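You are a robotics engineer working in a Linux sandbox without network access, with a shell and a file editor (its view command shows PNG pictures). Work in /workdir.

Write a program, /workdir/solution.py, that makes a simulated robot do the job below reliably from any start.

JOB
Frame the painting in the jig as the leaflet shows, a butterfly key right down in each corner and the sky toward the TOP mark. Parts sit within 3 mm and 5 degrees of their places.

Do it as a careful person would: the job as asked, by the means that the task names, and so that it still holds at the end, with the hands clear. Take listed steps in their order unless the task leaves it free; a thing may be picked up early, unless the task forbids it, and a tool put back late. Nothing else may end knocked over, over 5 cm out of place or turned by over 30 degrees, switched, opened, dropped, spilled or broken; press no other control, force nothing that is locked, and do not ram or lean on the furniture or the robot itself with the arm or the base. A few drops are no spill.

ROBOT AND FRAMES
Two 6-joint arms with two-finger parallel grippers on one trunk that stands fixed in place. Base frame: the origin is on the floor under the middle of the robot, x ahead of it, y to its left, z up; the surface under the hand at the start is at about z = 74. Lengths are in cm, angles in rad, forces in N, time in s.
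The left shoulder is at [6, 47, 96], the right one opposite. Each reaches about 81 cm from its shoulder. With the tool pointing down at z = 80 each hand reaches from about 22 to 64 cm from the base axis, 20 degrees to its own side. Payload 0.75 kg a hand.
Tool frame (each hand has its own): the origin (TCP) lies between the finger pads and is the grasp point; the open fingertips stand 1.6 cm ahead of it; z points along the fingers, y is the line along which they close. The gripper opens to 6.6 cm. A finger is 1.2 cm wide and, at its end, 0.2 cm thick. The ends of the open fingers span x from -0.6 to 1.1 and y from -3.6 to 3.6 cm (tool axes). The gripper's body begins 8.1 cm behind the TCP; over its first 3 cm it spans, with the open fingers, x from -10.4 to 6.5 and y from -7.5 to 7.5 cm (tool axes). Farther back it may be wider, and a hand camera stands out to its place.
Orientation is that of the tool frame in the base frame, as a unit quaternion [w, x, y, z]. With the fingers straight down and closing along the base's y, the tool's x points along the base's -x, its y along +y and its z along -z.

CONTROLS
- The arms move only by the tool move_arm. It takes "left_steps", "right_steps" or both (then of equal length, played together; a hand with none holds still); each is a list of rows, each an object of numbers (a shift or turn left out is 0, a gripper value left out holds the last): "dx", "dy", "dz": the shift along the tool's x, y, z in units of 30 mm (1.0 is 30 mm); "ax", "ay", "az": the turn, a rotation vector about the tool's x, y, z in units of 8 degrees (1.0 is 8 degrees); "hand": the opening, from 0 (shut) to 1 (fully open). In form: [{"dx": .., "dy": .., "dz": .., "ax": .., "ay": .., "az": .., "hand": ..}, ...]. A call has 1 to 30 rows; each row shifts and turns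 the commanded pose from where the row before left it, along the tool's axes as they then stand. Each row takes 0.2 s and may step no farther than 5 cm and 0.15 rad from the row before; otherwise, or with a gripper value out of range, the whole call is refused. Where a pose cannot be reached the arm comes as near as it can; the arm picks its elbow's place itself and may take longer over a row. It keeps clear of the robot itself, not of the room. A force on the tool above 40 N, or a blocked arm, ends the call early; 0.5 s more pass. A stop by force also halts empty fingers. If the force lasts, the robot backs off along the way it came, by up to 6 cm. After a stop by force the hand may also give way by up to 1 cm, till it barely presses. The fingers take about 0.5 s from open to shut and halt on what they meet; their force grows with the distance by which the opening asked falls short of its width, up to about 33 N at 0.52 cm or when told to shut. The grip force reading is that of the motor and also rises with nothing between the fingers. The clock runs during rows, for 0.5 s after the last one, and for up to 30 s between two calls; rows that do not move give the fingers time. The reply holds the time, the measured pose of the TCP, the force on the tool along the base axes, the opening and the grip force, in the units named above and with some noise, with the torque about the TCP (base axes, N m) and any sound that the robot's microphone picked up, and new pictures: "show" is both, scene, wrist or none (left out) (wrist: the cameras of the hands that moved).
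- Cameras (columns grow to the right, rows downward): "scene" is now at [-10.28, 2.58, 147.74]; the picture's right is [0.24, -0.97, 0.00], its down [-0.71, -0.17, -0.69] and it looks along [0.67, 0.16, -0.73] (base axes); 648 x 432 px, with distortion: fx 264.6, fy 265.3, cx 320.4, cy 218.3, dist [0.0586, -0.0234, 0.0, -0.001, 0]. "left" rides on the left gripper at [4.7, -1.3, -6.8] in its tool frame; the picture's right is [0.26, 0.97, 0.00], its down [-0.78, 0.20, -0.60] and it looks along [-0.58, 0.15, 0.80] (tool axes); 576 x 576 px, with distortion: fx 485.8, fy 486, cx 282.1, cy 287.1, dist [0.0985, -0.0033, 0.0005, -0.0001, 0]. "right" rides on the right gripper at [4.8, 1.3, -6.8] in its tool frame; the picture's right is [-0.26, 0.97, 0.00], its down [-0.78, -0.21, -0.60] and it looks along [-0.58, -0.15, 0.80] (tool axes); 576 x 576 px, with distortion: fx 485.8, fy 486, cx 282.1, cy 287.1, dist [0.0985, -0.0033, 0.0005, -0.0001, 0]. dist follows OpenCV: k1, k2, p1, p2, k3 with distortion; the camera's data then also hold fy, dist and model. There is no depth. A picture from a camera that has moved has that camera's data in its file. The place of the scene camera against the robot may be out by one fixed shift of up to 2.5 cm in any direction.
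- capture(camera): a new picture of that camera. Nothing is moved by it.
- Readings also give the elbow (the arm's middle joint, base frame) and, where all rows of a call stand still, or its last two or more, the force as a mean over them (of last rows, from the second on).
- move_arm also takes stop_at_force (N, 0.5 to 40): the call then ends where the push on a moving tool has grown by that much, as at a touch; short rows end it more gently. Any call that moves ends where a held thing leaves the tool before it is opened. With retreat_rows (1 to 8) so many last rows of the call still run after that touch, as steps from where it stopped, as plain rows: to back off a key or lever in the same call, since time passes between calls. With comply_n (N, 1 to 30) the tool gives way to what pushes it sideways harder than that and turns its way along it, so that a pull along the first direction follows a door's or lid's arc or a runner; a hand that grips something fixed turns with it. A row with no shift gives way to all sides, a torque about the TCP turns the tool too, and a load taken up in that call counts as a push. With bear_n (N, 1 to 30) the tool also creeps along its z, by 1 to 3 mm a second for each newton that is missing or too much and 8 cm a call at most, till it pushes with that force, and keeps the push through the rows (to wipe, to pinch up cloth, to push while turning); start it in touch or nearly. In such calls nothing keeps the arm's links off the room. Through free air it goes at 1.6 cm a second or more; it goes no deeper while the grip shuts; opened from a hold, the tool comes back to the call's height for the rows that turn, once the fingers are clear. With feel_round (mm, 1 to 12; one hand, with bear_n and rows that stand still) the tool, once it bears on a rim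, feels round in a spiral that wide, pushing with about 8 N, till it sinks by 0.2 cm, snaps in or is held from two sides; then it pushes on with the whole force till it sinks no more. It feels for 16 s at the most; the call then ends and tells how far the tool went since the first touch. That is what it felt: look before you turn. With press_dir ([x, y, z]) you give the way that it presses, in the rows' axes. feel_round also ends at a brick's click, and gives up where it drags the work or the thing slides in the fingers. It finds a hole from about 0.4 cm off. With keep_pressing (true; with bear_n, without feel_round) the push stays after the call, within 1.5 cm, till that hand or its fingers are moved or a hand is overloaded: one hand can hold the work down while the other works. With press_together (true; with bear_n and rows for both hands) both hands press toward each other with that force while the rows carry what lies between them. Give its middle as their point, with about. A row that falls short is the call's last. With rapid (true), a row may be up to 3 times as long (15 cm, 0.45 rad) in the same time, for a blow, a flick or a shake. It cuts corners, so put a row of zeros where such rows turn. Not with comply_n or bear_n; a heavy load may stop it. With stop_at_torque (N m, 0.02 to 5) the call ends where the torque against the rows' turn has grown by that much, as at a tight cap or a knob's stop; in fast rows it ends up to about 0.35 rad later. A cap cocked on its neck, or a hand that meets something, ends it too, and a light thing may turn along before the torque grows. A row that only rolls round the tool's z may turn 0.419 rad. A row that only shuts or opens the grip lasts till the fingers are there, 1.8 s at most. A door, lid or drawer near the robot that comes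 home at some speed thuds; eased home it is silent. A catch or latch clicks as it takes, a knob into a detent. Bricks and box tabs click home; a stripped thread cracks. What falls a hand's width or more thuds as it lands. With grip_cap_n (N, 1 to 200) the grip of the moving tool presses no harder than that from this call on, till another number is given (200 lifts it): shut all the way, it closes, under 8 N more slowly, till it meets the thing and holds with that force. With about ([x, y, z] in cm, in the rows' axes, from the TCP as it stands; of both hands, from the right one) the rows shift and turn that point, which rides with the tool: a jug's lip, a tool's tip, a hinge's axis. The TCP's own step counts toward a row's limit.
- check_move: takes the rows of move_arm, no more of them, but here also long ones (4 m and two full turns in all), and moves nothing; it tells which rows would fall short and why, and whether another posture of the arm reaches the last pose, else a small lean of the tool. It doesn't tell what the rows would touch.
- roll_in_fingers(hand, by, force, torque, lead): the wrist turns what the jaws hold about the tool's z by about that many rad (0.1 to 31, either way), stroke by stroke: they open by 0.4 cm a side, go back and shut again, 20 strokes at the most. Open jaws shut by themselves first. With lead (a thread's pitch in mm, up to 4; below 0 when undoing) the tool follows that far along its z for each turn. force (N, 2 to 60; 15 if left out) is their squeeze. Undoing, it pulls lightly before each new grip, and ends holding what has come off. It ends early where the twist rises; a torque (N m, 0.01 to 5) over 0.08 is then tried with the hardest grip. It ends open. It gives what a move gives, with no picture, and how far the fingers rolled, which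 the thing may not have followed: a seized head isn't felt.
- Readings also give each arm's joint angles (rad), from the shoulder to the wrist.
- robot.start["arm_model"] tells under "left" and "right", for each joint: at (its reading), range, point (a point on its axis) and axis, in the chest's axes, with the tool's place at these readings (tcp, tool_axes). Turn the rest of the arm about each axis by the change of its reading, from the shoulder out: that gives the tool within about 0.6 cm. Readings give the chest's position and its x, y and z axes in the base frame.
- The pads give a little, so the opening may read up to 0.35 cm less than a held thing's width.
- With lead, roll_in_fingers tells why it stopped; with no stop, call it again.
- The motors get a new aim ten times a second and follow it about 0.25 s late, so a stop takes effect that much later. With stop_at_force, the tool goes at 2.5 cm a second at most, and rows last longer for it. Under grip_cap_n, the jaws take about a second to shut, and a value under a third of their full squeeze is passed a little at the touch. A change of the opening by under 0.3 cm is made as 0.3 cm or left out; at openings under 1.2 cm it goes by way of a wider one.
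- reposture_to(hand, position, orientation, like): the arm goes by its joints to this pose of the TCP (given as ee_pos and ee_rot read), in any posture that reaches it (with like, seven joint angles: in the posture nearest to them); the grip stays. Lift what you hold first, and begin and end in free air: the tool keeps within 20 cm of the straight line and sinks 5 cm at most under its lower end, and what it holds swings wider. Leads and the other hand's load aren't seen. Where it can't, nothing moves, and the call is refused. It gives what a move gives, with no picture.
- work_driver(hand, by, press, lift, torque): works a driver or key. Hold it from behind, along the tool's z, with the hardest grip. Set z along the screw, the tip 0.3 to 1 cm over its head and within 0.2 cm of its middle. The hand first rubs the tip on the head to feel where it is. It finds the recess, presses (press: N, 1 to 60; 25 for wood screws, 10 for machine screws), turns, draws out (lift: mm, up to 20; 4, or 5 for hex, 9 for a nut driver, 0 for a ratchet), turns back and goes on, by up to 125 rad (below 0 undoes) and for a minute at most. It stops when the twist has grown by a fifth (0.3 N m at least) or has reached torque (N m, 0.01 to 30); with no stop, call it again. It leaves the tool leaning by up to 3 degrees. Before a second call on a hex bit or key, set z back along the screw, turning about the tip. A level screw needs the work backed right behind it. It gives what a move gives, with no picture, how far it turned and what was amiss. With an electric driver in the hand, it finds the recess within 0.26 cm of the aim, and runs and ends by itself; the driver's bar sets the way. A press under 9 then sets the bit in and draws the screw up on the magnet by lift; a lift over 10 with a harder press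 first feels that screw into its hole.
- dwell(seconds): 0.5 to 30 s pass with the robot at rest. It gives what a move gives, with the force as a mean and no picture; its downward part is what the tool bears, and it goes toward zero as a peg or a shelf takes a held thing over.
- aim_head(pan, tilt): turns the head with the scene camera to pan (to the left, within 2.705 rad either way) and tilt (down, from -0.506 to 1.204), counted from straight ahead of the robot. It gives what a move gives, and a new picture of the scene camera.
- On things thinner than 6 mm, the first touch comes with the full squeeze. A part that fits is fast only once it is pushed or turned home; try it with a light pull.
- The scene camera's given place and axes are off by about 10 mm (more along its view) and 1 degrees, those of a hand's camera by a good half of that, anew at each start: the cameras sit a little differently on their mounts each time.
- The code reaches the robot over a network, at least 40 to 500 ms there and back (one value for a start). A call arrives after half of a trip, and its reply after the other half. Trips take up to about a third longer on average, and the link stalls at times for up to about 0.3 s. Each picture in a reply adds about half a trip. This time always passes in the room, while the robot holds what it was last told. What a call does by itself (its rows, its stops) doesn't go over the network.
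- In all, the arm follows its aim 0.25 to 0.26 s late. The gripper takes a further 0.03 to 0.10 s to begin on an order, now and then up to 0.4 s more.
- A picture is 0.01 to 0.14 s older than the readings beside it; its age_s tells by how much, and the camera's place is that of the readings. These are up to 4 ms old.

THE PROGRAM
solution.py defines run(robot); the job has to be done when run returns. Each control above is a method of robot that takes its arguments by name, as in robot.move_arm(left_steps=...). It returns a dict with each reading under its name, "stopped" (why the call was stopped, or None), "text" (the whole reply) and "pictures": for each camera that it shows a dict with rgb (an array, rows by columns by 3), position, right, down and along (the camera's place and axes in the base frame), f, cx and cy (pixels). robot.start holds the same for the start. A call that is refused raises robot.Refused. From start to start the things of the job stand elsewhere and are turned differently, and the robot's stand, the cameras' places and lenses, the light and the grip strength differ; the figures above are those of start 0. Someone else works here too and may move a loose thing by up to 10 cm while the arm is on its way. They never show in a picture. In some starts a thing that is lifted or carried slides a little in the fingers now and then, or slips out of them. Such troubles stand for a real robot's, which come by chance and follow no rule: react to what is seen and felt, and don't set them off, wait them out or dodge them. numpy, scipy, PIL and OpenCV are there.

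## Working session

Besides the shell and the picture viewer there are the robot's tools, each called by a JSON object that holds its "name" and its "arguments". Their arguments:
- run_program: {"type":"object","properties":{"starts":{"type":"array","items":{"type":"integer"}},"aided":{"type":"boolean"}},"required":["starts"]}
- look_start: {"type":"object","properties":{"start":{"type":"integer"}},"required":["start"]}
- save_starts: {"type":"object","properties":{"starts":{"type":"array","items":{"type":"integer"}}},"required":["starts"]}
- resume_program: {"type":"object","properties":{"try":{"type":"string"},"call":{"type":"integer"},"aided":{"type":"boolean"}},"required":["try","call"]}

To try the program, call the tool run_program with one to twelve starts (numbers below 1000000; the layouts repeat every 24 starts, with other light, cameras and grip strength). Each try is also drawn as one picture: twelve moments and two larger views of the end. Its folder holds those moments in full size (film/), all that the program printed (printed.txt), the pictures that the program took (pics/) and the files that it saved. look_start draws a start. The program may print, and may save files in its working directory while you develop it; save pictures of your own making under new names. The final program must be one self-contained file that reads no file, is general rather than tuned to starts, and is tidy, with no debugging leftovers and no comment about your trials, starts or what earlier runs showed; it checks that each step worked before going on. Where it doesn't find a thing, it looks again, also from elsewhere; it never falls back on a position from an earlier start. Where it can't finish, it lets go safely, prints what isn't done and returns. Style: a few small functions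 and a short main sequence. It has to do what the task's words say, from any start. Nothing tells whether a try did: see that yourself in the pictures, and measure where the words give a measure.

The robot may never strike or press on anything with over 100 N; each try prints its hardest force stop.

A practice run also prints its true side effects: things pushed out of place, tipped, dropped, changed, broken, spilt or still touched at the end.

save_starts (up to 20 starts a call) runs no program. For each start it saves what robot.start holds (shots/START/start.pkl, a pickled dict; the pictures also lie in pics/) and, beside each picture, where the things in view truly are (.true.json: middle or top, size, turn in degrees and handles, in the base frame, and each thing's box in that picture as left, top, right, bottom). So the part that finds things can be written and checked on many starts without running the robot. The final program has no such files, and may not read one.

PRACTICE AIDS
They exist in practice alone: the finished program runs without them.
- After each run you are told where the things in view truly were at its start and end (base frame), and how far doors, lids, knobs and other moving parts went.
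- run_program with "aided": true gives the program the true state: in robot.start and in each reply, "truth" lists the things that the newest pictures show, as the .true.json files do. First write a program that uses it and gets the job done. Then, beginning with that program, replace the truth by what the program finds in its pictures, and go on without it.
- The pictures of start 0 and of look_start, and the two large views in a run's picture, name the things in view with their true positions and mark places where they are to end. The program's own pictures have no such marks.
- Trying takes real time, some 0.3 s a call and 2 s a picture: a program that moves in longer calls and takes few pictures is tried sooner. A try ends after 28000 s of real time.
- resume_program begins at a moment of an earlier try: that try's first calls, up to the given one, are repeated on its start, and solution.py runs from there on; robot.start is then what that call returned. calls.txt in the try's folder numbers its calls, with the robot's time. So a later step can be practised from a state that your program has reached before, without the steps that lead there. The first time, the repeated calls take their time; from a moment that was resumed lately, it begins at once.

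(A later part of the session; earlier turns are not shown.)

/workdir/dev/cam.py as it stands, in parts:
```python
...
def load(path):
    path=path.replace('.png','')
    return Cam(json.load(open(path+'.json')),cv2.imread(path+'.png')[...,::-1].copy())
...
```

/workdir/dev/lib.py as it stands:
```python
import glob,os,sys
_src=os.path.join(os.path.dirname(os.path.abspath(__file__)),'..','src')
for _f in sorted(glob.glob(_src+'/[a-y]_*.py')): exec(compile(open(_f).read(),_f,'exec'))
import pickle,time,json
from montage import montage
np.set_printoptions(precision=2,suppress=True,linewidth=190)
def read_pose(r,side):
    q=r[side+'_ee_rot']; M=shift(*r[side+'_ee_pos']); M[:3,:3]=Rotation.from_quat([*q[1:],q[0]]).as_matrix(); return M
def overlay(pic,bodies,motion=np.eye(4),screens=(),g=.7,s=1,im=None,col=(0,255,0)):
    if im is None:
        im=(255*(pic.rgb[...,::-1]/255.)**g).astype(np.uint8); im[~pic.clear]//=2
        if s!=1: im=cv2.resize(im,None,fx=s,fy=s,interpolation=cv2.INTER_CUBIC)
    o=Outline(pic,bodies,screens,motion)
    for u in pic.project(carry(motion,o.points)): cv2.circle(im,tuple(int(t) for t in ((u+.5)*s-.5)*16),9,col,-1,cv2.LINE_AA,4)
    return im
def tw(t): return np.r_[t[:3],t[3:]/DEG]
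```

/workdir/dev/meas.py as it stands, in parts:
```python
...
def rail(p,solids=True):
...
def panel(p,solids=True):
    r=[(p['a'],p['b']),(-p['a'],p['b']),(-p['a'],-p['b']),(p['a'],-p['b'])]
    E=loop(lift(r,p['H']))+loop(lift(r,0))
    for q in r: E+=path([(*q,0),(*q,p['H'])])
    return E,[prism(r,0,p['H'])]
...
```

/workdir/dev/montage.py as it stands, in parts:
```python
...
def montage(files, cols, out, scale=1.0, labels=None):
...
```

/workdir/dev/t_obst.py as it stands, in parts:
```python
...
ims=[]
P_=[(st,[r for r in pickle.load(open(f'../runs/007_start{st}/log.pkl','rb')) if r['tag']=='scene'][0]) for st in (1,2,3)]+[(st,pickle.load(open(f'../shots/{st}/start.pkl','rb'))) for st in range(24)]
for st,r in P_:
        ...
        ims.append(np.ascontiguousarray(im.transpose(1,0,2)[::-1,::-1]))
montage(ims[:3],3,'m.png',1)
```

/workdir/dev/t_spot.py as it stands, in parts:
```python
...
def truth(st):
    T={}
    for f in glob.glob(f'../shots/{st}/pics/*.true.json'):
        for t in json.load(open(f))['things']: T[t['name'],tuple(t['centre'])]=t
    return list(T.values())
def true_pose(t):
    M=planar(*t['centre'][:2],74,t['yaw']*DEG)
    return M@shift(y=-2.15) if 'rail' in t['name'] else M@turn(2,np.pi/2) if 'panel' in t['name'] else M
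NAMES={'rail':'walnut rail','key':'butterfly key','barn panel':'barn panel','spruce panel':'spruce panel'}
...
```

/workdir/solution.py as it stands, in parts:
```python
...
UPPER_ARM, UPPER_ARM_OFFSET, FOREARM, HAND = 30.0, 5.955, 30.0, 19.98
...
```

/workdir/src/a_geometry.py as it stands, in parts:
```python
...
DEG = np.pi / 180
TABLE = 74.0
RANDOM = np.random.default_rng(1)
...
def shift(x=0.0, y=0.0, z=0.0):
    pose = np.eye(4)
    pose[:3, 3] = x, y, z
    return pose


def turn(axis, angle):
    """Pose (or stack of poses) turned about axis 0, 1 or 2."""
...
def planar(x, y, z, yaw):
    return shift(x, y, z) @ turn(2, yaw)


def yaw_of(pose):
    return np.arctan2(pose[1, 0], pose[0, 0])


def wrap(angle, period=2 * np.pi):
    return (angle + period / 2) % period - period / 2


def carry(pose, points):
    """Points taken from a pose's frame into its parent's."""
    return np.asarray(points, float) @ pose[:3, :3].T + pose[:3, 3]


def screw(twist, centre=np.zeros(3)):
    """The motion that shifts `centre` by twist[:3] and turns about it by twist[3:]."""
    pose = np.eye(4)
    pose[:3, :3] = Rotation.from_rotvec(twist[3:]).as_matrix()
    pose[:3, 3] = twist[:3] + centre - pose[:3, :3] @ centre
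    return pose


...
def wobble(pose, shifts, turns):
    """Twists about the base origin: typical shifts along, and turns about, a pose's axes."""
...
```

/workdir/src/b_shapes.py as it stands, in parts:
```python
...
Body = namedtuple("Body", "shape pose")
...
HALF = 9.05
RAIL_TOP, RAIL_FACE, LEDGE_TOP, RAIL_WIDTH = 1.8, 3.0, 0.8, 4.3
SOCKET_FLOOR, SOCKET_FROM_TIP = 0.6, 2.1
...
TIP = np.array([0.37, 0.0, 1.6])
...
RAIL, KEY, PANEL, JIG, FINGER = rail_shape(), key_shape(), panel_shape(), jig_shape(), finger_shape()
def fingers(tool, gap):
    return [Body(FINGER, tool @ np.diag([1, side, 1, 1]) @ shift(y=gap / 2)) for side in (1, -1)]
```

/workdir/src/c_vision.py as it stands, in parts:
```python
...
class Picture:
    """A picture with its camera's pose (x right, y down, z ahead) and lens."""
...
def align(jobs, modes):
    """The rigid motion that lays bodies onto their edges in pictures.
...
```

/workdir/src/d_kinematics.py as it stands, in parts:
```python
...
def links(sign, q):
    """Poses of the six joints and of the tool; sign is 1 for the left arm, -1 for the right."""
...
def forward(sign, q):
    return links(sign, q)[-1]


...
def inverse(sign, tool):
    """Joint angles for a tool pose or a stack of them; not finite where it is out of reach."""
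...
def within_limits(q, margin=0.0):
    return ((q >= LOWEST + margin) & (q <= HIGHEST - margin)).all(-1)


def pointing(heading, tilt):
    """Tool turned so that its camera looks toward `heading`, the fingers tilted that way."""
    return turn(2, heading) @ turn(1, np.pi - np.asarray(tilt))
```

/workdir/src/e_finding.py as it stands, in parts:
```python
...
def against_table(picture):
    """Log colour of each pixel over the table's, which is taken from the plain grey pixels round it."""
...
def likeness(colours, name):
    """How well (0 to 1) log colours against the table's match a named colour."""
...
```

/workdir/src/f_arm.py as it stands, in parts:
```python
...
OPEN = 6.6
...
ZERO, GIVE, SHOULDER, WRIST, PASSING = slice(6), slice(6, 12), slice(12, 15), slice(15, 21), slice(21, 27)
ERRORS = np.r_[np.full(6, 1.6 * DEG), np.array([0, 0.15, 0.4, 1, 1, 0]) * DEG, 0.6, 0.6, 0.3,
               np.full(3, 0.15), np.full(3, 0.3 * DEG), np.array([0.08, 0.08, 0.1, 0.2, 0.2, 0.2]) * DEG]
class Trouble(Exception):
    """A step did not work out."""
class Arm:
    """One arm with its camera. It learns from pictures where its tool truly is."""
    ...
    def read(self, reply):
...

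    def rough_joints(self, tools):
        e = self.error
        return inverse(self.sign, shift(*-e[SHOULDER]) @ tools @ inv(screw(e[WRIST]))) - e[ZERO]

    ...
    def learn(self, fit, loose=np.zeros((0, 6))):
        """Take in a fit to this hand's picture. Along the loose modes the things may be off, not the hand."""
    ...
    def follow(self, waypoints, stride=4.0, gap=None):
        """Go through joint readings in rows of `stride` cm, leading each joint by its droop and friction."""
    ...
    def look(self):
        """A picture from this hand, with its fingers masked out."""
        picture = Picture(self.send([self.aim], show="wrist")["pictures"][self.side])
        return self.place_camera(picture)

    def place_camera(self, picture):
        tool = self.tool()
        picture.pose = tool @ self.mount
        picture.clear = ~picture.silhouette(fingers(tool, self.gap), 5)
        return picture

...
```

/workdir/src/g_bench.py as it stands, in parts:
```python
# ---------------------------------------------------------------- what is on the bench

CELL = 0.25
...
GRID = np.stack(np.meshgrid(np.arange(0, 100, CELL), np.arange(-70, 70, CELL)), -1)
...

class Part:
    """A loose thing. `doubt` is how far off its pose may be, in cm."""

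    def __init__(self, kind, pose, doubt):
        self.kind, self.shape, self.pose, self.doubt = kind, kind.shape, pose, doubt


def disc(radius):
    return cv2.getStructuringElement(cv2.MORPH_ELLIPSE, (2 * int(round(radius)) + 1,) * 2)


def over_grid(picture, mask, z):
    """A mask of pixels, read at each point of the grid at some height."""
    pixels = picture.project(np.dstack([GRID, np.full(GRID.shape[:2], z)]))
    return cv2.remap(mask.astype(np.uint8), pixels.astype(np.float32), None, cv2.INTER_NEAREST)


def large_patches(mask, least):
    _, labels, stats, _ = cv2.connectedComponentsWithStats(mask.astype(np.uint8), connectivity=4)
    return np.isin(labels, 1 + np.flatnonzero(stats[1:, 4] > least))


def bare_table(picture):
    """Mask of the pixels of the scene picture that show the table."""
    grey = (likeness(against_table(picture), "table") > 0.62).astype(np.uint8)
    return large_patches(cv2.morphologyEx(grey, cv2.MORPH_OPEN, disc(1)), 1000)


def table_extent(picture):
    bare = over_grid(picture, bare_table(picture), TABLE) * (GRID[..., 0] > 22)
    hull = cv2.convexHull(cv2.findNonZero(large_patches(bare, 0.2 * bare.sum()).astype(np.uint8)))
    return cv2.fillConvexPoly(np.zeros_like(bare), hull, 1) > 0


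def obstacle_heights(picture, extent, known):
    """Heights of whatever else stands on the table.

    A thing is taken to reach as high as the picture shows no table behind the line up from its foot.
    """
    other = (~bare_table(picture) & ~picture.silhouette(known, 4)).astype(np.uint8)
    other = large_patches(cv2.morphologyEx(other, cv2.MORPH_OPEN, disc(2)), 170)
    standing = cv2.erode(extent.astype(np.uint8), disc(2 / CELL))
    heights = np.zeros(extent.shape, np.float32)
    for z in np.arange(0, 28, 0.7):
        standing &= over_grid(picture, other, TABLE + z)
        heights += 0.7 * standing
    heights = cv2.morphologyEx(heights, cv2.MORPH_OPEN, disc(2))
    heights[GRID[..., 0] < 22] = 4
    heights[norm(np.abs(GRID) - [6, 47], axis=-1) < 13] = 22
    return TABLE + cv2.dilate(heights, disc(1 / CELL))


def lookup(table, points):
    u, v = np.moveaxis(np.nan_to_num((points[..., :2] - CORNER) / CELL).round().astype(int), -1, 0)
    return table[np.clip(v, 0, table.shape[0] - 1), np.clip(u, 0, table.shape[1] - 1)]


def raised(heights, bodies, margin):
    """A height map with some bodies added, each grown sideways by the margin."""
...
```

View /workdir/start0/pics/000_scene.png

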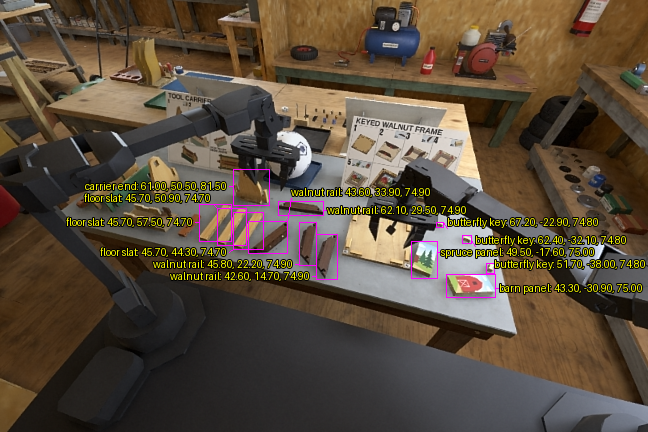

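```bash
cd /workdir; ls runs/007_start1 runs/005_start12 runs/005_start12/pics | head -60; python3 - <<'E'
import json,glob
print(json.dumps(json.load(open(glob.glob('shots/0/pics/*scene.true.json')[0])))[:3500])
E
cat dev/montage.py
```

```text
runs/005_start12:
calls.txt
film
film.png
log.pkl
pics
printed.txt
solution.py

runs/005_start12/pics:
000_left.json
000_left.png
000_right.json
000_right.png
000_scene.json
000_scene.png
004_left.json
004_left.png
007_left.json
007_left.png
009_left.json
009_left.png
012_left.json
012_left.png
014_left.json
014_left.png
016_left.json
016_left.png
019_left.json
019_left.png
021_left.json
021_left.png
023_left.json
023_left.png
026_left.json
026_left.png
029_left.json
029_left.png
031_left.json
031_left.png
034_left.json
034_left.png
036_left.json
036_left.png
038_left.json
038_left.png
041_left.json
041_left.png
043_left.json
043_left.png
045_left.json
045_left.png
048_left.json
048_left.png
050_left.json
050_left.png
053_left.json
053_left.png
055_left.json
055_left.png
{"time_s": 0.0, "things": [{"name": "walnut rail", "centre": [42.6, 14.7, 74.9], "size": [18.1, 4.3, 1.8], "yaw": 0.0, "tilt": 0, "foot_top_z": [74.0, 75.8], "box": [316, 234, 337, 279]}, {"name": "butterfly key", "centre": [67.1, -17.8, 74.8], "size": [2.2, 1.3, 1.6], "yaw": -158.0, "tilt": 0, "foot_top_z": [74.0, 75.6]}, {"name": "walnut rail", "centre": [45.8, 22.2, 74.9], "size": [18.1, 4.3, 1.8], "yaw": 8.0, "tilt": 0, "foot_top_z": [74.0, 75.8], "box": [299, 222, 316, 265]}, {"name": "butterfly key", "centre": [67.2, -22.9, 74.8], "size": [2.2, 1.3, 1.6], "yaw": -89.0, "tilt": 0, "foot_top_z": [74.0, 75.6], "box": [436, 222, 443, 227]}, {"name": "walnut rail", "centre": [43.6, 33.9, 74.9], "size": [18.1, 4.3, 1.8], "yaw": 155.0, "tilt": 0, "foot_top_z": [74.0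, 75.8], "box": [248, 221, 287, 253]}, {"name": "butterfly key", "centre": [62.4, -32.1, 74.8], "size": [2.2, 1.3, 1.6], "yaw": -107.0, "tilt": 0, "foot_top_z": [74.0, 75.6], "box": [462, 235, 471, 243]}, {"name": "walnut rail", "centre": [62.1, 29.5, 74.9], "size": [18.1, 4.3, 1.8], "yaw": -85.0, "tilt": 0, "foot_top_z": [74.0, 75.8], "box": [278, 201, 323, 215]}, {"name": "butterfly key", "centre": [51.7, -38.0, 74.8], "size": [2.2, 1.3, 1.6], "yaw": -20.0, "tilt": 0, "foot_top_z": [74.0, 75.6], "box": [486, 263, 494, 273]}, {"name": "barn panel", "centre": [43.3, -30.9, 75.0], "size": [5.8, 11.9, 2.0], "yaw": -162.0, "tilt": 0, "foot_top_z": [74.0, 76.0], "box": [446, 274, 495, 297]}, {"name": "spruce panel", "centre": [49.5, -17.6, 75.0], "size": [5.8, 11.9, 2.0], "yaw": -101.0, "tilt": 0, "foot_top_z": [74.0, 76.0], "box": [411, 241, 437, 278]}, {"name": "floor slat", "centre": [45.7, 44.3, 74.7], "size": [17.1, 3.0, 1.4], "yaw": -1.0, "tilt": 0, "foot_top_z": [74.0, 75.4], "box": [233, 212, 263, 249]}, {"name": "floor slat", "centre": [45.7, 50.9, 74.7], "size": [17.1, 3.0, 1.4], "yaw": 1.0, "tilt": 0, "foot_top_z": [74.0, 75.4], "box": [217, 208, 246, 245]}, {"name": "carrier end", "centre": [61.0, 50.5, 81.5], "size": [2.8, 13.6, 15.0], "yaw": -180.0, "tilt": 0, "foot_top_z": [74.0, 89.0], "box": [233, 169, 269, 205]}, {"name": "floor slat", "centre": [45.7, 57.5, 74.7], "size": [17.1, 3.0, 1.4], "yaw": 0.0, "tilt": 0, "foot_top_z": [74.0, 75.4], "box": [199, 204, 231, 241]}]}
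import sys, cv2, numpy as np
def montage(files, cols, out, scale=1.0, labels=None):
    ims=[cv2.imread(f) if isinstance(f,str) else f for f in files]
    ims=[cv2.resize(i,None,fx=scale,fy=scale,interpolation=cv2.INTER_AREA if scale<1 else cv2.INTER_CUBIC) for i in ims]
    h=max(i.shape[0] for i in ims); w=max(i.shape[1] for i in ims)
    rows=(len(ims)+cols-1)//cols
    M=np.zeros((rows*h,cols*w,3),np.uint8)
    for k,i in enumerate(ims):
        r,c=divmod(k,cols); M[r*h:r*h+i.shape[0],c*w:c*w+i.shape[1]]=i
        if labels: cv2.putText(M,str(labels[k]),(c*w+4,r*h+16),0,0.55,(0,255,255),2)
    cv2.imwrite(out,M)
if __name__=='__main__':
    out,cols,scale=sys.argv[1],int(sys.argv[2]),float(sys.argv[3])
    fs=sys.argv[4:]
    montage(fs,cols,out,scale,[f.replace('runs/','').replace('pics/','')[-28:] for f in fs])
```

```bash
cd /workdir/dev; cat > t_bare.py <<'E'
from t_spot import *
ims=[]
for st in (1,2,3):
    r=[r for r in pickle.load(open(f'../runs/007_start{st}/log.pkl','rb')) if r['tag']=='scene'][0]
    p=Picture(r['pictures']['scene'])
    im=p.rgb[...,::-1].copy(); b=bare_table(p); l=likeness(against_table(p),'table')
    im2=cv2.applyColorMap((l*255).astype(np.uint8),cv2.COLORMAP_TURBO); im2[~b]//=2
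    ims+= [im[110:310,130:500],im2[110:310,130:500]]
montage(ims,2,'m.png',1.6)
E
python3 t_bare.py
```

```text
(no output)
```

View /workdir/dev/m.png

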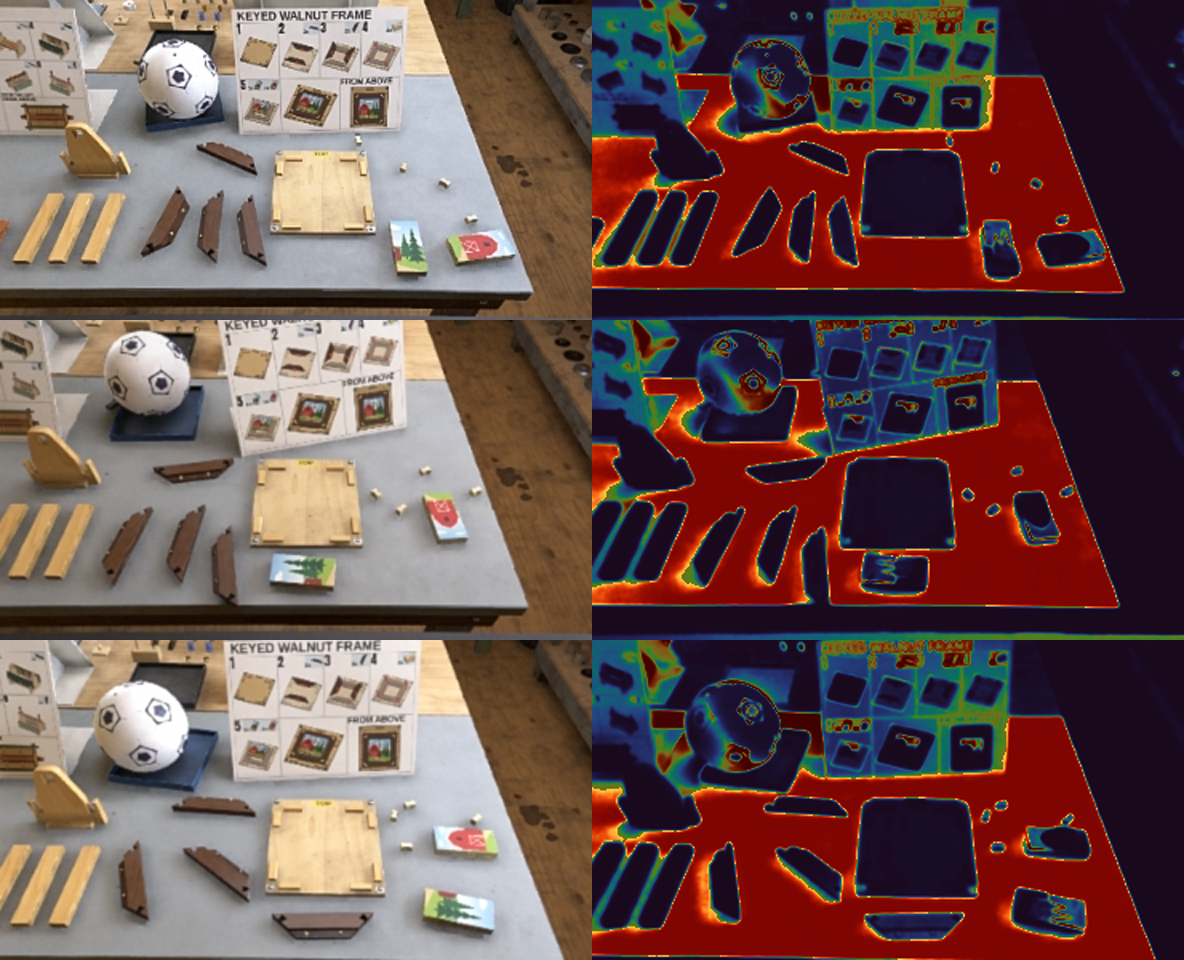

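```bash
cd /workdir; python3 - <<'E'
s=open('src/g_bench.py').read()
a=s.index('def bare_table'); b=s.index('def obstacle_heights')
s=s[:a]+'''def bare_table(picture):
    """Mask of the pixels of the scene picture that show the table, with the shaded gaps between slats."""
    colours = against_table(picture)
    grey, wood = likeness(colours, "table"), likeness(colours, "wood") > 0.25
    gaps = (cv2.morphologyEx(wood.astype(np.uint8), cv2.MORPH_CLOSE, disc(5)) > 0) & (grey > 0.12)
    return large_patches(cv2.morphologyEx((grey > 0.62).astype(np.uint8), cv2.MORPH_OPEN, disc(1)) | gaps, 1000)


def table_extent(picture):
    bare = over_grid(picture, bare_table(picture), TABLE) * (GRID[..., 0] > 22)
    bare = cv2.morphologyEx(bare, cv2.MORPH_OPEN, disc(2 / CELL))
    box = cv2.minAreaRect(cv2.findNonZero(large_patches(bare, 0.2 * bare.sum()).astype(np.uint8)))
    return cv2.fillConvexPoly(np.zeros_like(bare), cv2.boxPoints(box).round().astype(np.int32), 1) > 0


'''+s[b:]
open('src/g_bench.py','w').write(s)
s=open('dev/t_obst.py').read()
s=s.replace("for st in range(24)]","for st in range(0)]")
open('dev/t_obst.py','w').write(s)
E
cd dev; python3 t_obst.py
```

```text
1 b +80 -40 |s +66 -24 |r +102 +99 +94 +88 -60 -59 |k +83 +74 +72 -70 +62 -51
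2 b +86 -41 |s +72 -21 |r +97 +91 +79 -70 +66 +65 |k +94 +82 +81 +68 -62 -47
3 b +77 -39 |s +64 -24 |r +96 +95 +85 +83 -62 -58 |k +75 +74 +68 +67 -54 -50
```

View /workdir/dev/m.png

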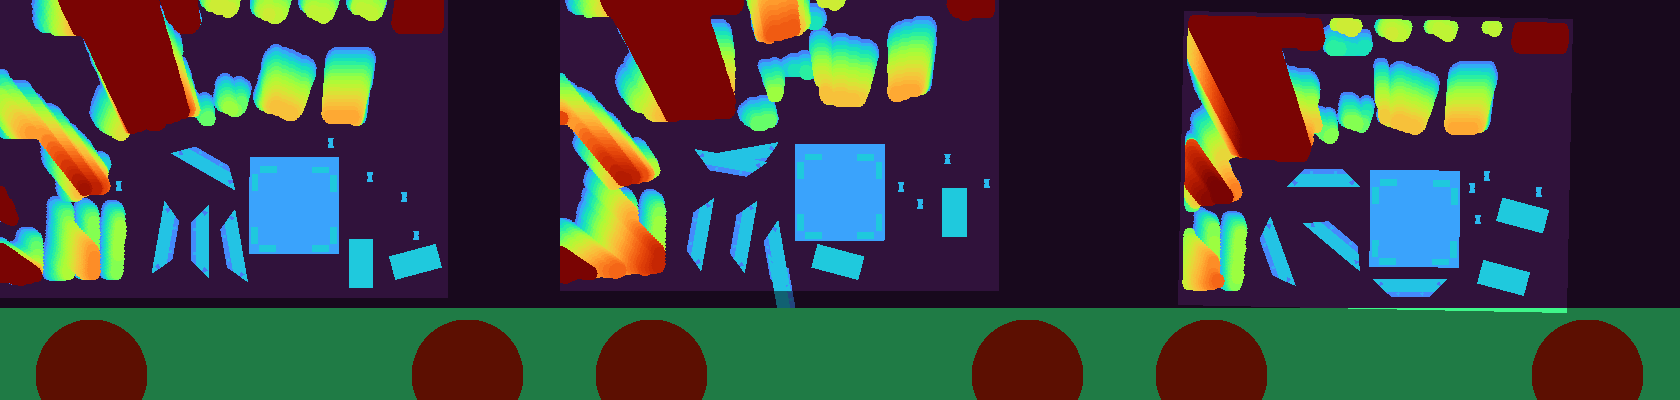

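```bash
cd /workdir; python3 - <<'E'
s=open('src/g_bench.py').read()
a=s.index('    grey, wood = likeness'); b=s.index('def table_extent')
s=s[:a]+'''    grey = cv2.morphologyEx((likeness(colours, "table") > 0.62).astype(np.uint8), cv2.MORPH_OPEN, disc(1))
    timber = ((colours[..., 0] - colours[..., 2] > 0.35) & (colours[..., 0] > 0)).astype(np.uint8)
    return large_patches(grey | cv2.morphologyEx(timber, cv2.MORPH_BLACKHAT, disc(5)), 1000)


'''+s[b:]
open('src/g_bench.py','w').write(s)
s=open('dev/t_obst.py').read()
s=s.replace("for st in range(0)]","for st in (5,10,12)]").replace("montage(ims[:3],3,'m.png',1)","montage([i[:330,:470] for i in ims],3,'m.png',.8)")
open('dev/t_obst.py','w').write(s)
E
cd dev; python3 t_obst.py
```

```text
1 b +80 -40 |s +66 -24 |r +102 +99 +94 +88 -60 -59 |k +83 +74 +72 +62 -55 -41
2 b +86 -41 |s +72 -21 |r +96 +91 +79 -68 +66 +65 |k +94 +82 +81 -49 +48 -47
3 b +77 -39 |s +64 -24 |r +96 +95 +85 +83 -62 -58 |k +75 +74 +68 +67 -48 -45
5 b +88 -40 |s +67 -23 |r +99 +98 +72 +69 -60 -58 |k +93 +86 +75 +66 -61 -54
10 b +87 -44 |s +73 -24 |r +103 +93 +85 +83 -64 +62 |k +87 +64 -55 +53 -49 +48
12 b +89 -44 |s +73 -23 |r +100 +89 +85 +70 -69 -68 |k +86 +84 +83 +82 -66 -48
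```

View /workdir/dev/m.png

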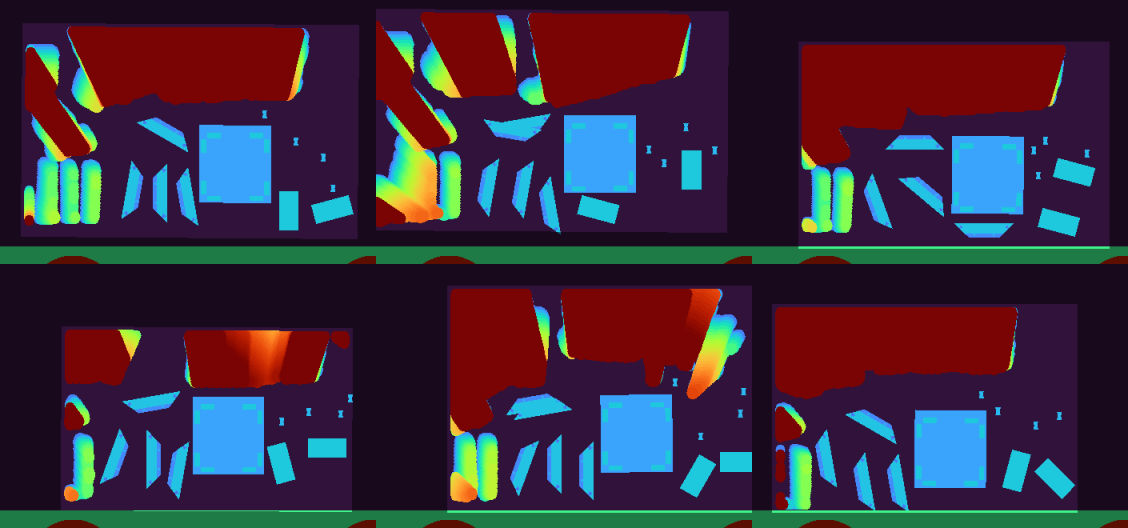

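```bash
cd /workdir; python3 - <<'E'
s=open('src/g_bench.py').read()
s=s.replace('''    bare = cv2.morphologyEx(bare, cv2.MORPH_OPEN, disc(2 / CELL))
    box = cv2.minAreaRect(cv2.findNonZero(large_patches(bare, 0.2 * bare.sum()).astype(np.uint8)))
''','''    box = cv2.minAreaRect(cv2.findNonZero(large_patches(bare, 0.03 * bare.sum()).astype(np.uint8)))
''')
a=s.index('class Part:'); b=s.index('def disc')
s=s[:a]+s[b:]
s=s.replace("what is on the bench","maps of the bench")
open('src/g_bench.py','w').write(s)
E
git mv 2>/dev/null; mv src/g_bench.py src/g_maps.py
cat > src/h_bench.py <<'E'
# ---------------------------------------------------------------- the job and what is known of it

SEEN, GLIMPSED = 0.35, 1.5  # how far off a loose part may be when a hand camera, or only the head, has seen it

# Where a part goes, in the jig's frame; the offsets by which it comes in; the rails that it rests on.
Place = namedtuple("Place", "name kind pose way rails")


def rail_place(name, quarter):
    from_inside = [(0, 0.2, 1.2), (0, 0.2, 0.1), (0, -0.08, -0.03)]
    over_blocks = [(0, -0.6, 2.3), (0, -0.6, 1.0), (0, 0.02, 1.0), (0, 0, -0.03)]
    return Place(name, RAILS, turn(2, quarter * np.pi / 2) @ shift(y=-HALF),
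                 from_inside if quarter % 2 else over_blocks, ())


def key_place(name, angle, *rails):
    pose = turn(2, angle * DEG) @ planar(HALF * np.sqrt(2) - SOCKET_FROM_TIP, 0, SOCKET_FLOOR, np.pi / 2)
    return Place(name, KEYS, pose, [(0, 0, 1.5), (0, 0, 0.5)], rails)


TOP, BOTTOM, LEFT, RIGHT = FRAME = (rail_place("top rail", 1), rail_place("bottom rail", 3),
                                    rail_place("left rail", 2), rail_place("right rail", 0))
PLACES = [*FRAME,
          key_place("top right key", -45, TOP, RIGHT), key_place("top left key", 45, TOP, LEFT),
          key_place("bottom right key", -135, BOTTOM, RIGHT), key_place("bottom left key", 135, BOTTOM, LEFT),
          Place("barn panel", BARNS, shift(0, 3, LEDGE_TOP), [(0, 0, 1.4), (0, 0, 0.1)], FRAME),
          Place("spruce panel", SPRUCES, shift(0, -3, LEDGE_TOP), [(0, 0, 2.4), (0, 0, 0.65)], FRAME)]


class Part:
    """A rail, key or panel. `doubt` is how far off its pose may be."""

    def __init__(self, kind, pose, doubt):
        self.kind, self.shape, self.pose, self.doubt = kind, kind.shape, pose, doubt

    def play(self, doubt, rise=0.0):
        """Twists by which it may lie elsewhere on its floor, or be lifted off it."""
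        return wobble(self.pose, [doubt, doubt, rise], np.array([rise, rise, doubt]) * 0.6 / max(self.shape.radius, 2.5))


class Bench:
    """The arms, the jig, the parts and what else stands about."""

    def __init__(self, robot):
        self.robot = robot
        self.arms = [Arm(robot, "left"), Arm(robot, "right")]
        self.jig = self.extent = self.obstacles = None
        self.loose, self.fitted = [], {}

    def fixed(self):
        return [self.jig, *self.fitted.values()]

    def bodies(self, without=None):
        return [body for body in self.fixed() + self.loose if body is not without]

    def missing(self, kind):
        """How many parts of a kind are not accounted for."""
        known = [*self.fitted.values(), *self.loose, *(arm.held for arm in self.arms if arm.held)]
        return sum(place.kind is kind for place in PLACES) - sum(part.kind is kind for part in known)

    def goal(self, place):
        """Where a part belongs, given how the jig and the rails under it lie."""
        frames = [self.fitted[rail.name].pose @ inv(rail.pose) for rail in place.rails] or [self.jig.pose]
        return flattened(np.mean(frames, axis=0) @ place.pose, self.jig.pose[2, 3] + place.pose[2, 3])

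    def room(self, without=None):
        """Height maps with a tight, an easy and a wide margin round everything."""
        obstacles = self.obstacles.copy()
        for part in self.loose:
            if part.doubt <= SEEN:
                obstacles[raised(np.zeros_like(obstacles), [part], 1.3) > 0] = TABLE
        heights = raised(obstacles, self.bodies(without), 0)
        return [cv2.dilate(heights, disc(margin / CELL)) for margin in (0.25, 0.75, 2)]


def flattened(pose, z):
    return planar(pose[0, 3], pose[1, 3], z, yaw_of(pose))


def apart(a, b):
    return norm(a[:2, 3] - b[:2, 3])


# ---------------------------------------------------------------- looking with a hand

MATCH = 0.42  # least score of a true match


def matches(fit, least=MATCH):
    return fit.score > least and fit.count >= 20


def in_hand(arm):
    if arm.held:
        arm.held.pose = arm.tool() @ arm.grip
    return [arm.held] if arm.held else []


def check_grip(arm, picture):
    """Measure how the held part sits in the fingers."""
    pinch = arm.tool() @ shift(TIP[0], 0, 1.2)
    for play in (1, 4):
        modes = wobble(pinch, [0.2 * play, 0.06, 0.12 * play], np.array([1, 2 * play, 1]) * DEG)
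        fit = align([(picture, in_hand(arm), [])], modes)
        if matches(fit):
            arm.grip = inv(arm.tool()) @ fit.motion @ arm.held.pose
            return


def check_hand(bench, arm, picture):
    """Measure where the hand is from the jig and the fitted parts, and then where the fitted rails lie."""
    fit = align([(picture, bench.fixed(), bench.loose + in_hand(arm))], arm.modes())
    if not matches(fit, 0.36) or fit.count < 100:
        return False
    arm.learn(fit)
    arm.place_camera(picture)
    for part in bench.fitted.values():
        if part.kind is RAILS:
            fit = align([(picture, [part], bench.bodies(part) + in_hand(arm))], part.play(0.1))
            if matches(fit) and fit.count > 60:
                part.pose = fit.motion @ part.pose
    return True


def check_part(bench, arm, picture, part, starts=(np.eye(4),)):
    """Measure where a loose part lies, trying it in some ways. Its floor tells the hand's height too."""
    def attempt(start):
        guess = Part(part.kind, part.pose @ start, part.doubt)
        modes = np.r_[arm.modes(), guess.play(part.doubt)]
        return align([(picture, [guess], bench.bodies(part))], modes), guess

    fit, guess = max(map(attempt, starts), key=lambda pair: pair[0].score)
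    if not matches(fit):
        return False
    seen = inv(picture.pose) @ fit.motion @ guess.pose
    arm.learn(fit, guess.play(2 * part.doubt, 0.02))
    part.pose, part.doubt = flattened(arm.place_camera(picture).pose @ seen, part.pose[2, 3]), SEEN
    return True


def observe(bench, arm):
    """Take a picture with a hand and learn from it how that hand and its load stand."""
    picture = arm.look()
    if arm.held:
        check_grip(arm, picture)
    picture.sees_jig = check_hand(bench, arm, picture)
    in_hand(arm)
    return picture


E
cat > src/i_plan.py <<'E'
# ---------------------------------------------------------------- room for the hand

BODY = np.array([(x, y, -8.1) for x in (-2.5, 2.5) for y in (-7.5, -4, 0, 4, 7.5)]
                + [(x, y, z) for y in (-3, 0, 3) for x, z in (
                    (3.6, -4.85), (6.5, -6), (6.5, -8.5), (-6, -8.6), (-9.5, -9.6), (-10.4, -11.1))]
                + [(4.5 * np.cos(a), 4.5 * np.sin(a), z) for z in (-13, -17, -21) for a in np.arange(6) * np.pi / 3])
LIFT = np.array([0, -1, 0, 0, 1, 0]) / 55  # joint turns that raise the tool by about 1 cm


def finger_points(gap):
    tip, root = FINGER.solids[0][:4], FINGER.solids[0][4:]
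    blade = np.concatenate([tip + share * (root - tip) for share in (0, 0.1, 0.2, 0.35, 0.6, 1)])
    blade = np.r_[blade, [tip.mean(0)]] + [0, gap / 2, 0]
    return np.r_[blade, blade * [1, -1, 1]]


def over(heights, tools, points):
    """For each tool pose, the least height of some points of the tool over a map."""
    placed = points @ tools[..., :3, :3].swapaxes(-1, -2) + tools[..., None, :3, 3]
    return (placed[..., 2] - lookup(heights, placed)).min(-1)


def forearm_over(heights, arm, q, tools):
    elbow, wrist = links(arm.sign, q)[2][..., :3, 3], tools[..., :3, 3] - HAND * tools[..., :3, 2]
    line = wrist[..., None, :] + np.linspace(0, 1, 9)[:, None] * (elbow - wrist)[..., None, :]
    placed = np.concatenate([line + side for side in ([3, 0, -4], [0, 3, -4], [0, -3, -4])], -2)
    return (placed[..., 2] - lookup(heights, placed)).min(-1)


def awkwardness(arm, room, tools, gap):
    """How hard each tool pose is to reach and how cramped it is; infinite where it cannot be had."""
    tight, easy, wide = room
    q = arm.rough_joints(tools)
    possible = within_limits(q, 0.07) & (q[..., 2] > 0.45) & (q[..., 4] > 0.35)
    q, tools, blades = q[possible], tools[possible], finger_points(gap)
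    body = np.minimum(over(wide, tools, BODY), forearm_over(wide, arm, q, tools))
    cost = (np.maximum(0.85 - q[:, 2], 0) * 7 + np.maximum(0.7 - q[:, 4], 0) * 5 + np.maximum(np.abs(q[:, 5]) - 2.8, 0) * 4
            + np.maximum(2 - body, 0) + 1.5 * (over(easy, tools, blades) < 0.05))
    costs = np.full(possible.shape, np.inf)
    costs[possible] = np.where((body > 0.3) & (over(tight, tools, blades) > 0.05), cost, np.inf)
    return costs


def park_pose(arm):
    return inverse(arm.sign, shift(26, 50 * arm.sign, 102) @ pointing(0, 0))


def travel(bench, arm, q, gap=None):
    """Go to joint readings, lifted as far as things on the way ask for, with the other arm parked."""
    for other in bench.arms:
        if other is not arm and np.abs(other.q - park_pose(other)).max() > 0.1:
            route(bench, other, park_pose(other))
    route(bench, arm, q, gap)


def route(bench, arm, q, gap=None):
    tight, _, wide = bench.room()
    points = np.r_[BODY, finger_points(arm.gap), finger_points(arm.gap if gap is None else gap)]
    if arm.held:
        points = np.r_[points, carry(arm.grip, arm.held.shape.points[::8])]

    def risk(stops):
        if not within_limits(stops[1:3]).all():
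            return np.inf
        path = np.concatenate([np.linspace(a, b, n) for a, b, n in zip(stops, stops[1:], (4, 40, 4))])
        tools = arm.rough_tools(path)
        near = np.minimum(over(wide, tools, points), forearm_over(wide, arm, path, tools))
        return (np.clip(1.5 - near[4:-4], 0, 4).sum() + 10 * np.clip(-over(tight, tools, points), 0, 2).sum()
                + 0.03 * (norm(stops[1] - stops[0]) + norm(stops[3] - stops[2])) / norm(LIFT))

    lifts = (0, 2, 4, 7, 11, 16, 24)
    stops = min((np.array([arm.q, arm.q + up * LIFT, q + down * LIFT, q]) for up in lifts for down in lifts), key=risk)
    arm.follow([stops[i] for i in (1, 2, 3) if (stops[i] != stops[i - 1]).any()], 3.0 if arm.held else 4.2, gap)


def vantage(bench, point, distance, arms, unlike=None):
    """An arm and joint readings from which its camera has a good view of a point."""
    headings, tilts = (v.ravel() for v in np.meshgrid(np.arange(0, 360, 20) * DEG, np.array([-30, -20, -10, 0, 10]) * DEG))
    room, choices = bench.room(), []
    for arm in arms:
        view = inv(arm.mount @ turn(0, 7 * DEG) @ shift(z=distance))[:3, 3]
        tools = shift(*point) @ pointing(headings, tilts) @ shift(*-carry(arm.mount @ turn(0, 7 * DEG), [0, 0, distance]))
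        q = np.nan_to_num(arm.rough_joints(tools))
        costs = awkwardness(arm, room, tools, OPEN) + (tilts / DEG + 30) / 25 + 0.3 * np.abs(q - arm.q).sum(1)
        costs += 0.3 * np.clip(8 - over(cv2.dilate(room[2], disc(4 / CELL)), tools, np.r_[BODY, finger_points(OPEN)]), 0, 10)
        if unlike is not None:
            costs += 4 * np.maximum(1 - np.abs(q - unlike).max(1) / 1.3, 0)
        choices.append((costs.min(), arm, q[costs.argmin()]))
    cost, arm, q = min(choices, key=lambda choice: choice[0])
    if not np.isfinite(cost):
        raise Trouble("no hand gets a view of that spot")
    return arm, q


# ---------------------------------------------------------------- grips and routes

# The tool's pose in the part's frame, the width gripped, the opening on the way in, and what speaks against it.
Grip = namedtuple("Grip", "tool width opening cost")
SIGHT = np.array([-0.29, 0, 0.96])  # coming in along this axis of the tool, the camera keeps its target in view


def grips_across(heading, y, offsets, low, width, opening, cost=0.0):
    """Grips that close across a heading, the lower corner of the fingertips at a height."""
    grips = []
    for x, flip, tilt in itertools.product(offsets, (0, np.pi), (-40, -35, -30, -24, -18, -10, 0, 10, 20, 28, 35)):
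        lean = tilt * DEG
        tool = (planar(x, y, low + 0.5 * abs(np.sin(lean)), heading + flip) @ shift(0.3 * np.tan(lean))
                @ pointing(0, lean) @ shift(*-TIP))
        grips.append(Grip(tool, width, opening, cost + (tilt / 32) ** 2 + max(tilt + 10, 0) / 14 + abs(x) / 4))
    return grips


GRIPS = {RAILS.name: grips_across(0, RAIL_FACE / 2, (-4.6, -1.4, 0, 1.4, 4.6), 1.0, RAIL_FACE, 4.1),
         KEYS.name: grips_across(0, 0, (0,), 0.85, 1.0, 2.4) + grips_across(np.pi / 2, 0, (0,), 0.85, 2.17, 3.3, 0.5),
         BARNS.name: grips_across(0, 0, (-3, -1.5, 0, 1.5, 3), 1.1, 5.85, OPEN),
         SPRUCES.name: grips_across(0, 0, (-1.5, 0, 1.5), 1.48, 5.85, OPEN)}


def backed_off(tools, rise):
    """Tool poses drawn back along the line of sight until they are higher by `rise`."""
    way = tools[..., :3, :3] @ SIGHT
    moved = tools.copy()
    moved[..., :3, 3] += way * rise / way[..., 2:]
    return moved


def picking_costs(arm, room, pose, grips):
    costs = np.zeros(len(grips))
    for opening in {grip.opening for grip in grips}:
        some = np.array([grip.opening == opening for grip in grips])
        tools = pose @ np.array([grip.tool for grip in grips])[some]
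        lows = [tools, backed_off(tools, 1), backed_off(tools, 2), shift(z=3) @ tools]
        costs[some] = np.maximum(awkwardness(arm, room, np.array(lows), opening).max(0),
                                 awkwardness(arm, room, np.array([backed_off(tools, r) for r in (3.2, 6.5)]), OPEN).max(0))
    return costs


def putting_costs(arm, room, pose, way, grips):
    costs = np.zeros(len(grips))
    stops = np.array([pose @ shift(*offset) for offset in (np.add(way[0], (0, 0, 2.5)), *way)])
    for width in {grip.width for grip in grips}:
        some = np.array([grip.width == width for grip in grips])
        tools = stops[:, None] @ np.array([grip.tool for grip in grips])[some]
        costs[some] = awkwardness(arm, room, tools, width + 0.6).max(0)
    return costs


def variants(place):
    """Ways to put a part down at its place, each with what speaks against it.

    A key goes in either way round. The top rail may lie askew, with one tip near its corner, to be pushed home.
    """
    ways = [(0, place)]
    if place.kind is KEYS:
        ways.append((0, place._replace(pose=place.pose @ turn(2, np.pi))))
    if place is TOP:
        for end, angle in itertools.product((1, -1), (12, 17, 22, 27, 32)):
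            askew = shift(end * (HALF - 0.3), 0.35) @ turn(2, -end * angle * DEG) @ shift(-end * HALF)
            ways.append((1.5 + angle / 12, place._replace(pose=place.pose @ askew, way=[(0, 0, 1.2), (0, 0, -0.03)])))
    return ways


def stopovers(bench, part, room):
    """Free spots on the table where a part can be put down and gripped anew, in random order."""
    spots = np.array([planar(x, y, TABLE, yaw * DEG) for x in np.arange(27, 66, 2.0)
                      for y in np.arange(-36, 37, 2.0) for yaw in range(0, 360, 15)])
    corners = np.concatenate(part.shape.solids)
    outline = np.r_[part.shape.points[::10], corners] * [1, 1, 0]
    off_table = cv2.dilate(np.where(bench.extent, 0, 99).astype(np.float32), disc(2 / CELL))
    free = np.maximum(cv2.dilate(room[1], disc(0.75 / CELL)), off_table)
    spots = spots[over(free, spots, outline[::4]) > -0.1]
    spots = spots[over(free, spots, outline) > -0.1]
    return RANDOM.permutation(spots)


def plan(bench, part, place):
    """The arm, grip and place for the next leg of a part's way: straight home, or by way of the table."""
    grips, room = GRIPS[part.kind.name], bench.room(without=part)
    own = np.array([grip.cost for grip in grips])
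    picks = [own + picking_costs(arm, room, part.pose, grips) for arm in bench.arms]
    legs, puts = [], []
    for arm, pick in zip(bench.arms, picks):
        ways = [(extra + putting_costs(arm, room, bench.goal(way), way.way, grips), way) for extra, way in variants(place)]
        legs += [((pick + costs).min(), arm, grips[(pick + costs).argmin()], way) for costs, way in ways]
        puts.append(own + np.min([costs for costs, _ in ways], axis=0))
    detour, down = 3.0, [(0, 0, 1.0), (0, 0, -0.03)]
    if min(leg[0] for leg in legs) > np.min(picks) + np.min(puts) + detour:
        for spot_pose in stopovers(bench, part, room)[:400]:
            second = min((put + picking_costs(arm, room, spot_pose, grips)).min() for arm, put in zip(bench.arms, puts))
            stop = Place("table", part.kind, inv(bench.jig.pose) @ spot_pose, down, ())
            for arm, pick in zip(bench.arms, picks):
                first = pick + putting_costs(arm, room, spot_pose, down, grips)
                legs.append((first.min() + min(second, 99) + detour + 0.02 * apart(spot_pose, bench.jig.pose),
                             arm, grips[first.argmin()], stop))
    cost, *leg = min(legs, key=lambda leg: leg[0])
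    if not np.isfinite(cost):
        raise Trouble(f"no hand can get at the {part.kind.name}")
    return leg


E
python3 - <<'E'
s=open('/workdir/src/i_plan.py').read()
s=s.replace("        view = inv(arm.mount @ turn(0, 7 * DEG) @ shift(z=distance))[:3, 3]\n","")
open('/workdir/src/i_plan.py','w').write(s)
s=open('/workdir/src/f_arm.py').read()
s=s.replace('''    def rough_joints(self, tools):''','''    def rough_tools(self, q):
        e = self.error
        return shift(*e[SHOULDER]) @ forward(self.sign, q + e[ZERO]) @ screw(e[WRIST])

    def rough_joints(self, tools):''')
s=s.replace("np.array([0, 0.15, 0.4, 1, 1, 0]) * DEG, 0.6, 0.6, 0.3,","np.array([0, 0.15, 0.4, 1, 1, 0]) * DEG, 2.0, 2.0, 0.3,")
open('/workdir/src/f_arm.py','w').write(s)
E
cat > dev/t_plan.py <<'E'
from t_spot import *
class R: pass
def bench_for(st):
    r=pickle.load(open(f'../shots/{st}/start.pkl','rb')); rob=R(); rob.start=r
    b=Bench(rob); J=pickle.load(open('jigs.pkl','rb'))[st]; b.jig=Body(JIG,planar(*J,75.2,0))
    tr=truth(st)
    for k in (RAILS,KEYS,BARNS,SPRUCES): b.loose+=[Part(k,true_pose(t),SEEN) for t in tr if t['name']==NAMES[k.name]]
    b.extent=(GRID[...,0]>26)&(GRID[...,0]<85)&(GRID[...,1]>-42)
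    H=np.full(b.extent.shape,74,np.float32)
    H[(GRID[...,0]>36)&(GRID[...,0]<55)&(GRID[...,1]>42)]=80
    H[(GRID[...,0]>max(J[0]+17,66))&(GRID[...,1]>J[1]-15)]=100
    H[GRID[...,0]<23]=78
    b.obstacles=H
    return b
def desc(g):
    t=-np.arcsin(g.tool[2,0])/DEG; return 't%d x%.1f w%.0f'%(round(t),carry(g.tool,TIP)[0],g.width)
if __name__=='__main__':
  for st in map(int,sys.argv[1:]):
    b=bench_for(st); out=[]; t0=time.time()
    for place in PLACES:
        c=[p for p in b.loose if p.kind is place.kind]
        if not c: continue
        part=min(c,key=lambda p:apart(p.pose,b.goal(place))); o=''
        try:
          for n in range(4):
            arm,g,way=plan(b,part,place); part.pose=b.goal(way)
            o+='%s(%s)'%(arm.side[0],desc(g))
            if way.name!='table': o+=' yaw%d'%round(wrap(yaw_of(way.pose)-yaw_of(place.pose),np.pi)/DEG) if place is TOP else ''; break
            o+='>%s>'%part.pose[:2,3].round().astype(int)
        except Trouble as e: o+='FAIL'
        part.pose=b.goal(place); b.loose.remove(part); b.fitted[place.name]=part; out.append(''.join(w[0] for w in place.name.split())+':'+o)
    print(st,b.jig.pose[:2,3].round(),' '.join(out),round(time.time()-t0))
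E
sed -i 's/return flattened(np.mean(frames, axis=0) @ place.pose, self.jig.pose\[2, 3\] + place.pose\[2, 3\])/return flattened(np.mean(frames, axis=0) @ place.pose, self.jig.pose[2, 3] + place.pose[2, 3])/' src/h_bench.py
cd dev; python3 t_plan.py 0 1 10 12
```

```text
0 [55. -2.] tr:l(t-10 x-0.1 w3)>[39 -2]>r(t-35 x-4.4 w3) yaw-17 br:l(t-24 x0.1 w3) lr:l(t-10 x0.1 w3)>[41  6]>l(t-24 x-0.1 w3) rr:l(t-10 x0.1 w3)>[37  4]>r(t-18 x0.1 w3) trk:r(t35 x-0.2 w1) tlk:r(t-24 x0.0 w2)>[ 37 -10]>l(t-35 x0.2 w1) brk:r(t-10 x-0.1 w1) blk:r(t-30 x-0.2 w1) bp:r(t-40 x-2.7 w6) sp:r(t-24 x-1.4 w6) 17
1 [50. -1.] tr:FAIL br:l(t-18 x1.5 w3) lr:l(t-10 x-0.1 w3) rr:l(t-10 x0.1 w3)>[35  2]>r(t-10 x0.1 w3) trk:FAIL tlk:r(t-10 x-0.1 w1)>[31  4]>l(t-30 x0.2 w1) brk:r(t-10 x-0.1 w1) blk:r(t-24 x0.1 w1) bp:r(t-35 x-1.3 w6) sp:r(t-18 x0.1 w6) 8
10 [ 45. -12.] tr:r(t-10 x0.1 w3) yaw0 br:l(t-30 x0.2 w3) lr:l(t-10 x0.1 w3)>[37  8]>r(t-18 x-0.1 w3) rr:l(t-10 x-0.1 w3)>[37 10]>r(t-24 x-0.1 w3) trk:FAIL tlk:r(t20 x0.0 w2) brk:r(t-10 x-0.1 w1) blk:r(t-10 x0.1 w1) bp:r(t-18 x0.1 w6) sp:r(t-10 x-0.1 w6) 7
12 [40.  8.] tr:l(t-10 x-0.1 w3) yaw0 br:l(t-18 x-0.1 w3) lr:l(t-10 x-0.1 w3) rr:l(t-10 x-4.7 w3) trk:r(t20 x0.1 w1) tlk:l(t-40 x-0.0 w2) brk:r(t-10 x-0.1 w1) blk:r(t-35 x0.2 w1) bp:r(t-10 x-0.1 w6)>[ 47 -12]>l(t-35 x-2.8 w6) sp:r(t-30 x0.2 w6) 7
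```

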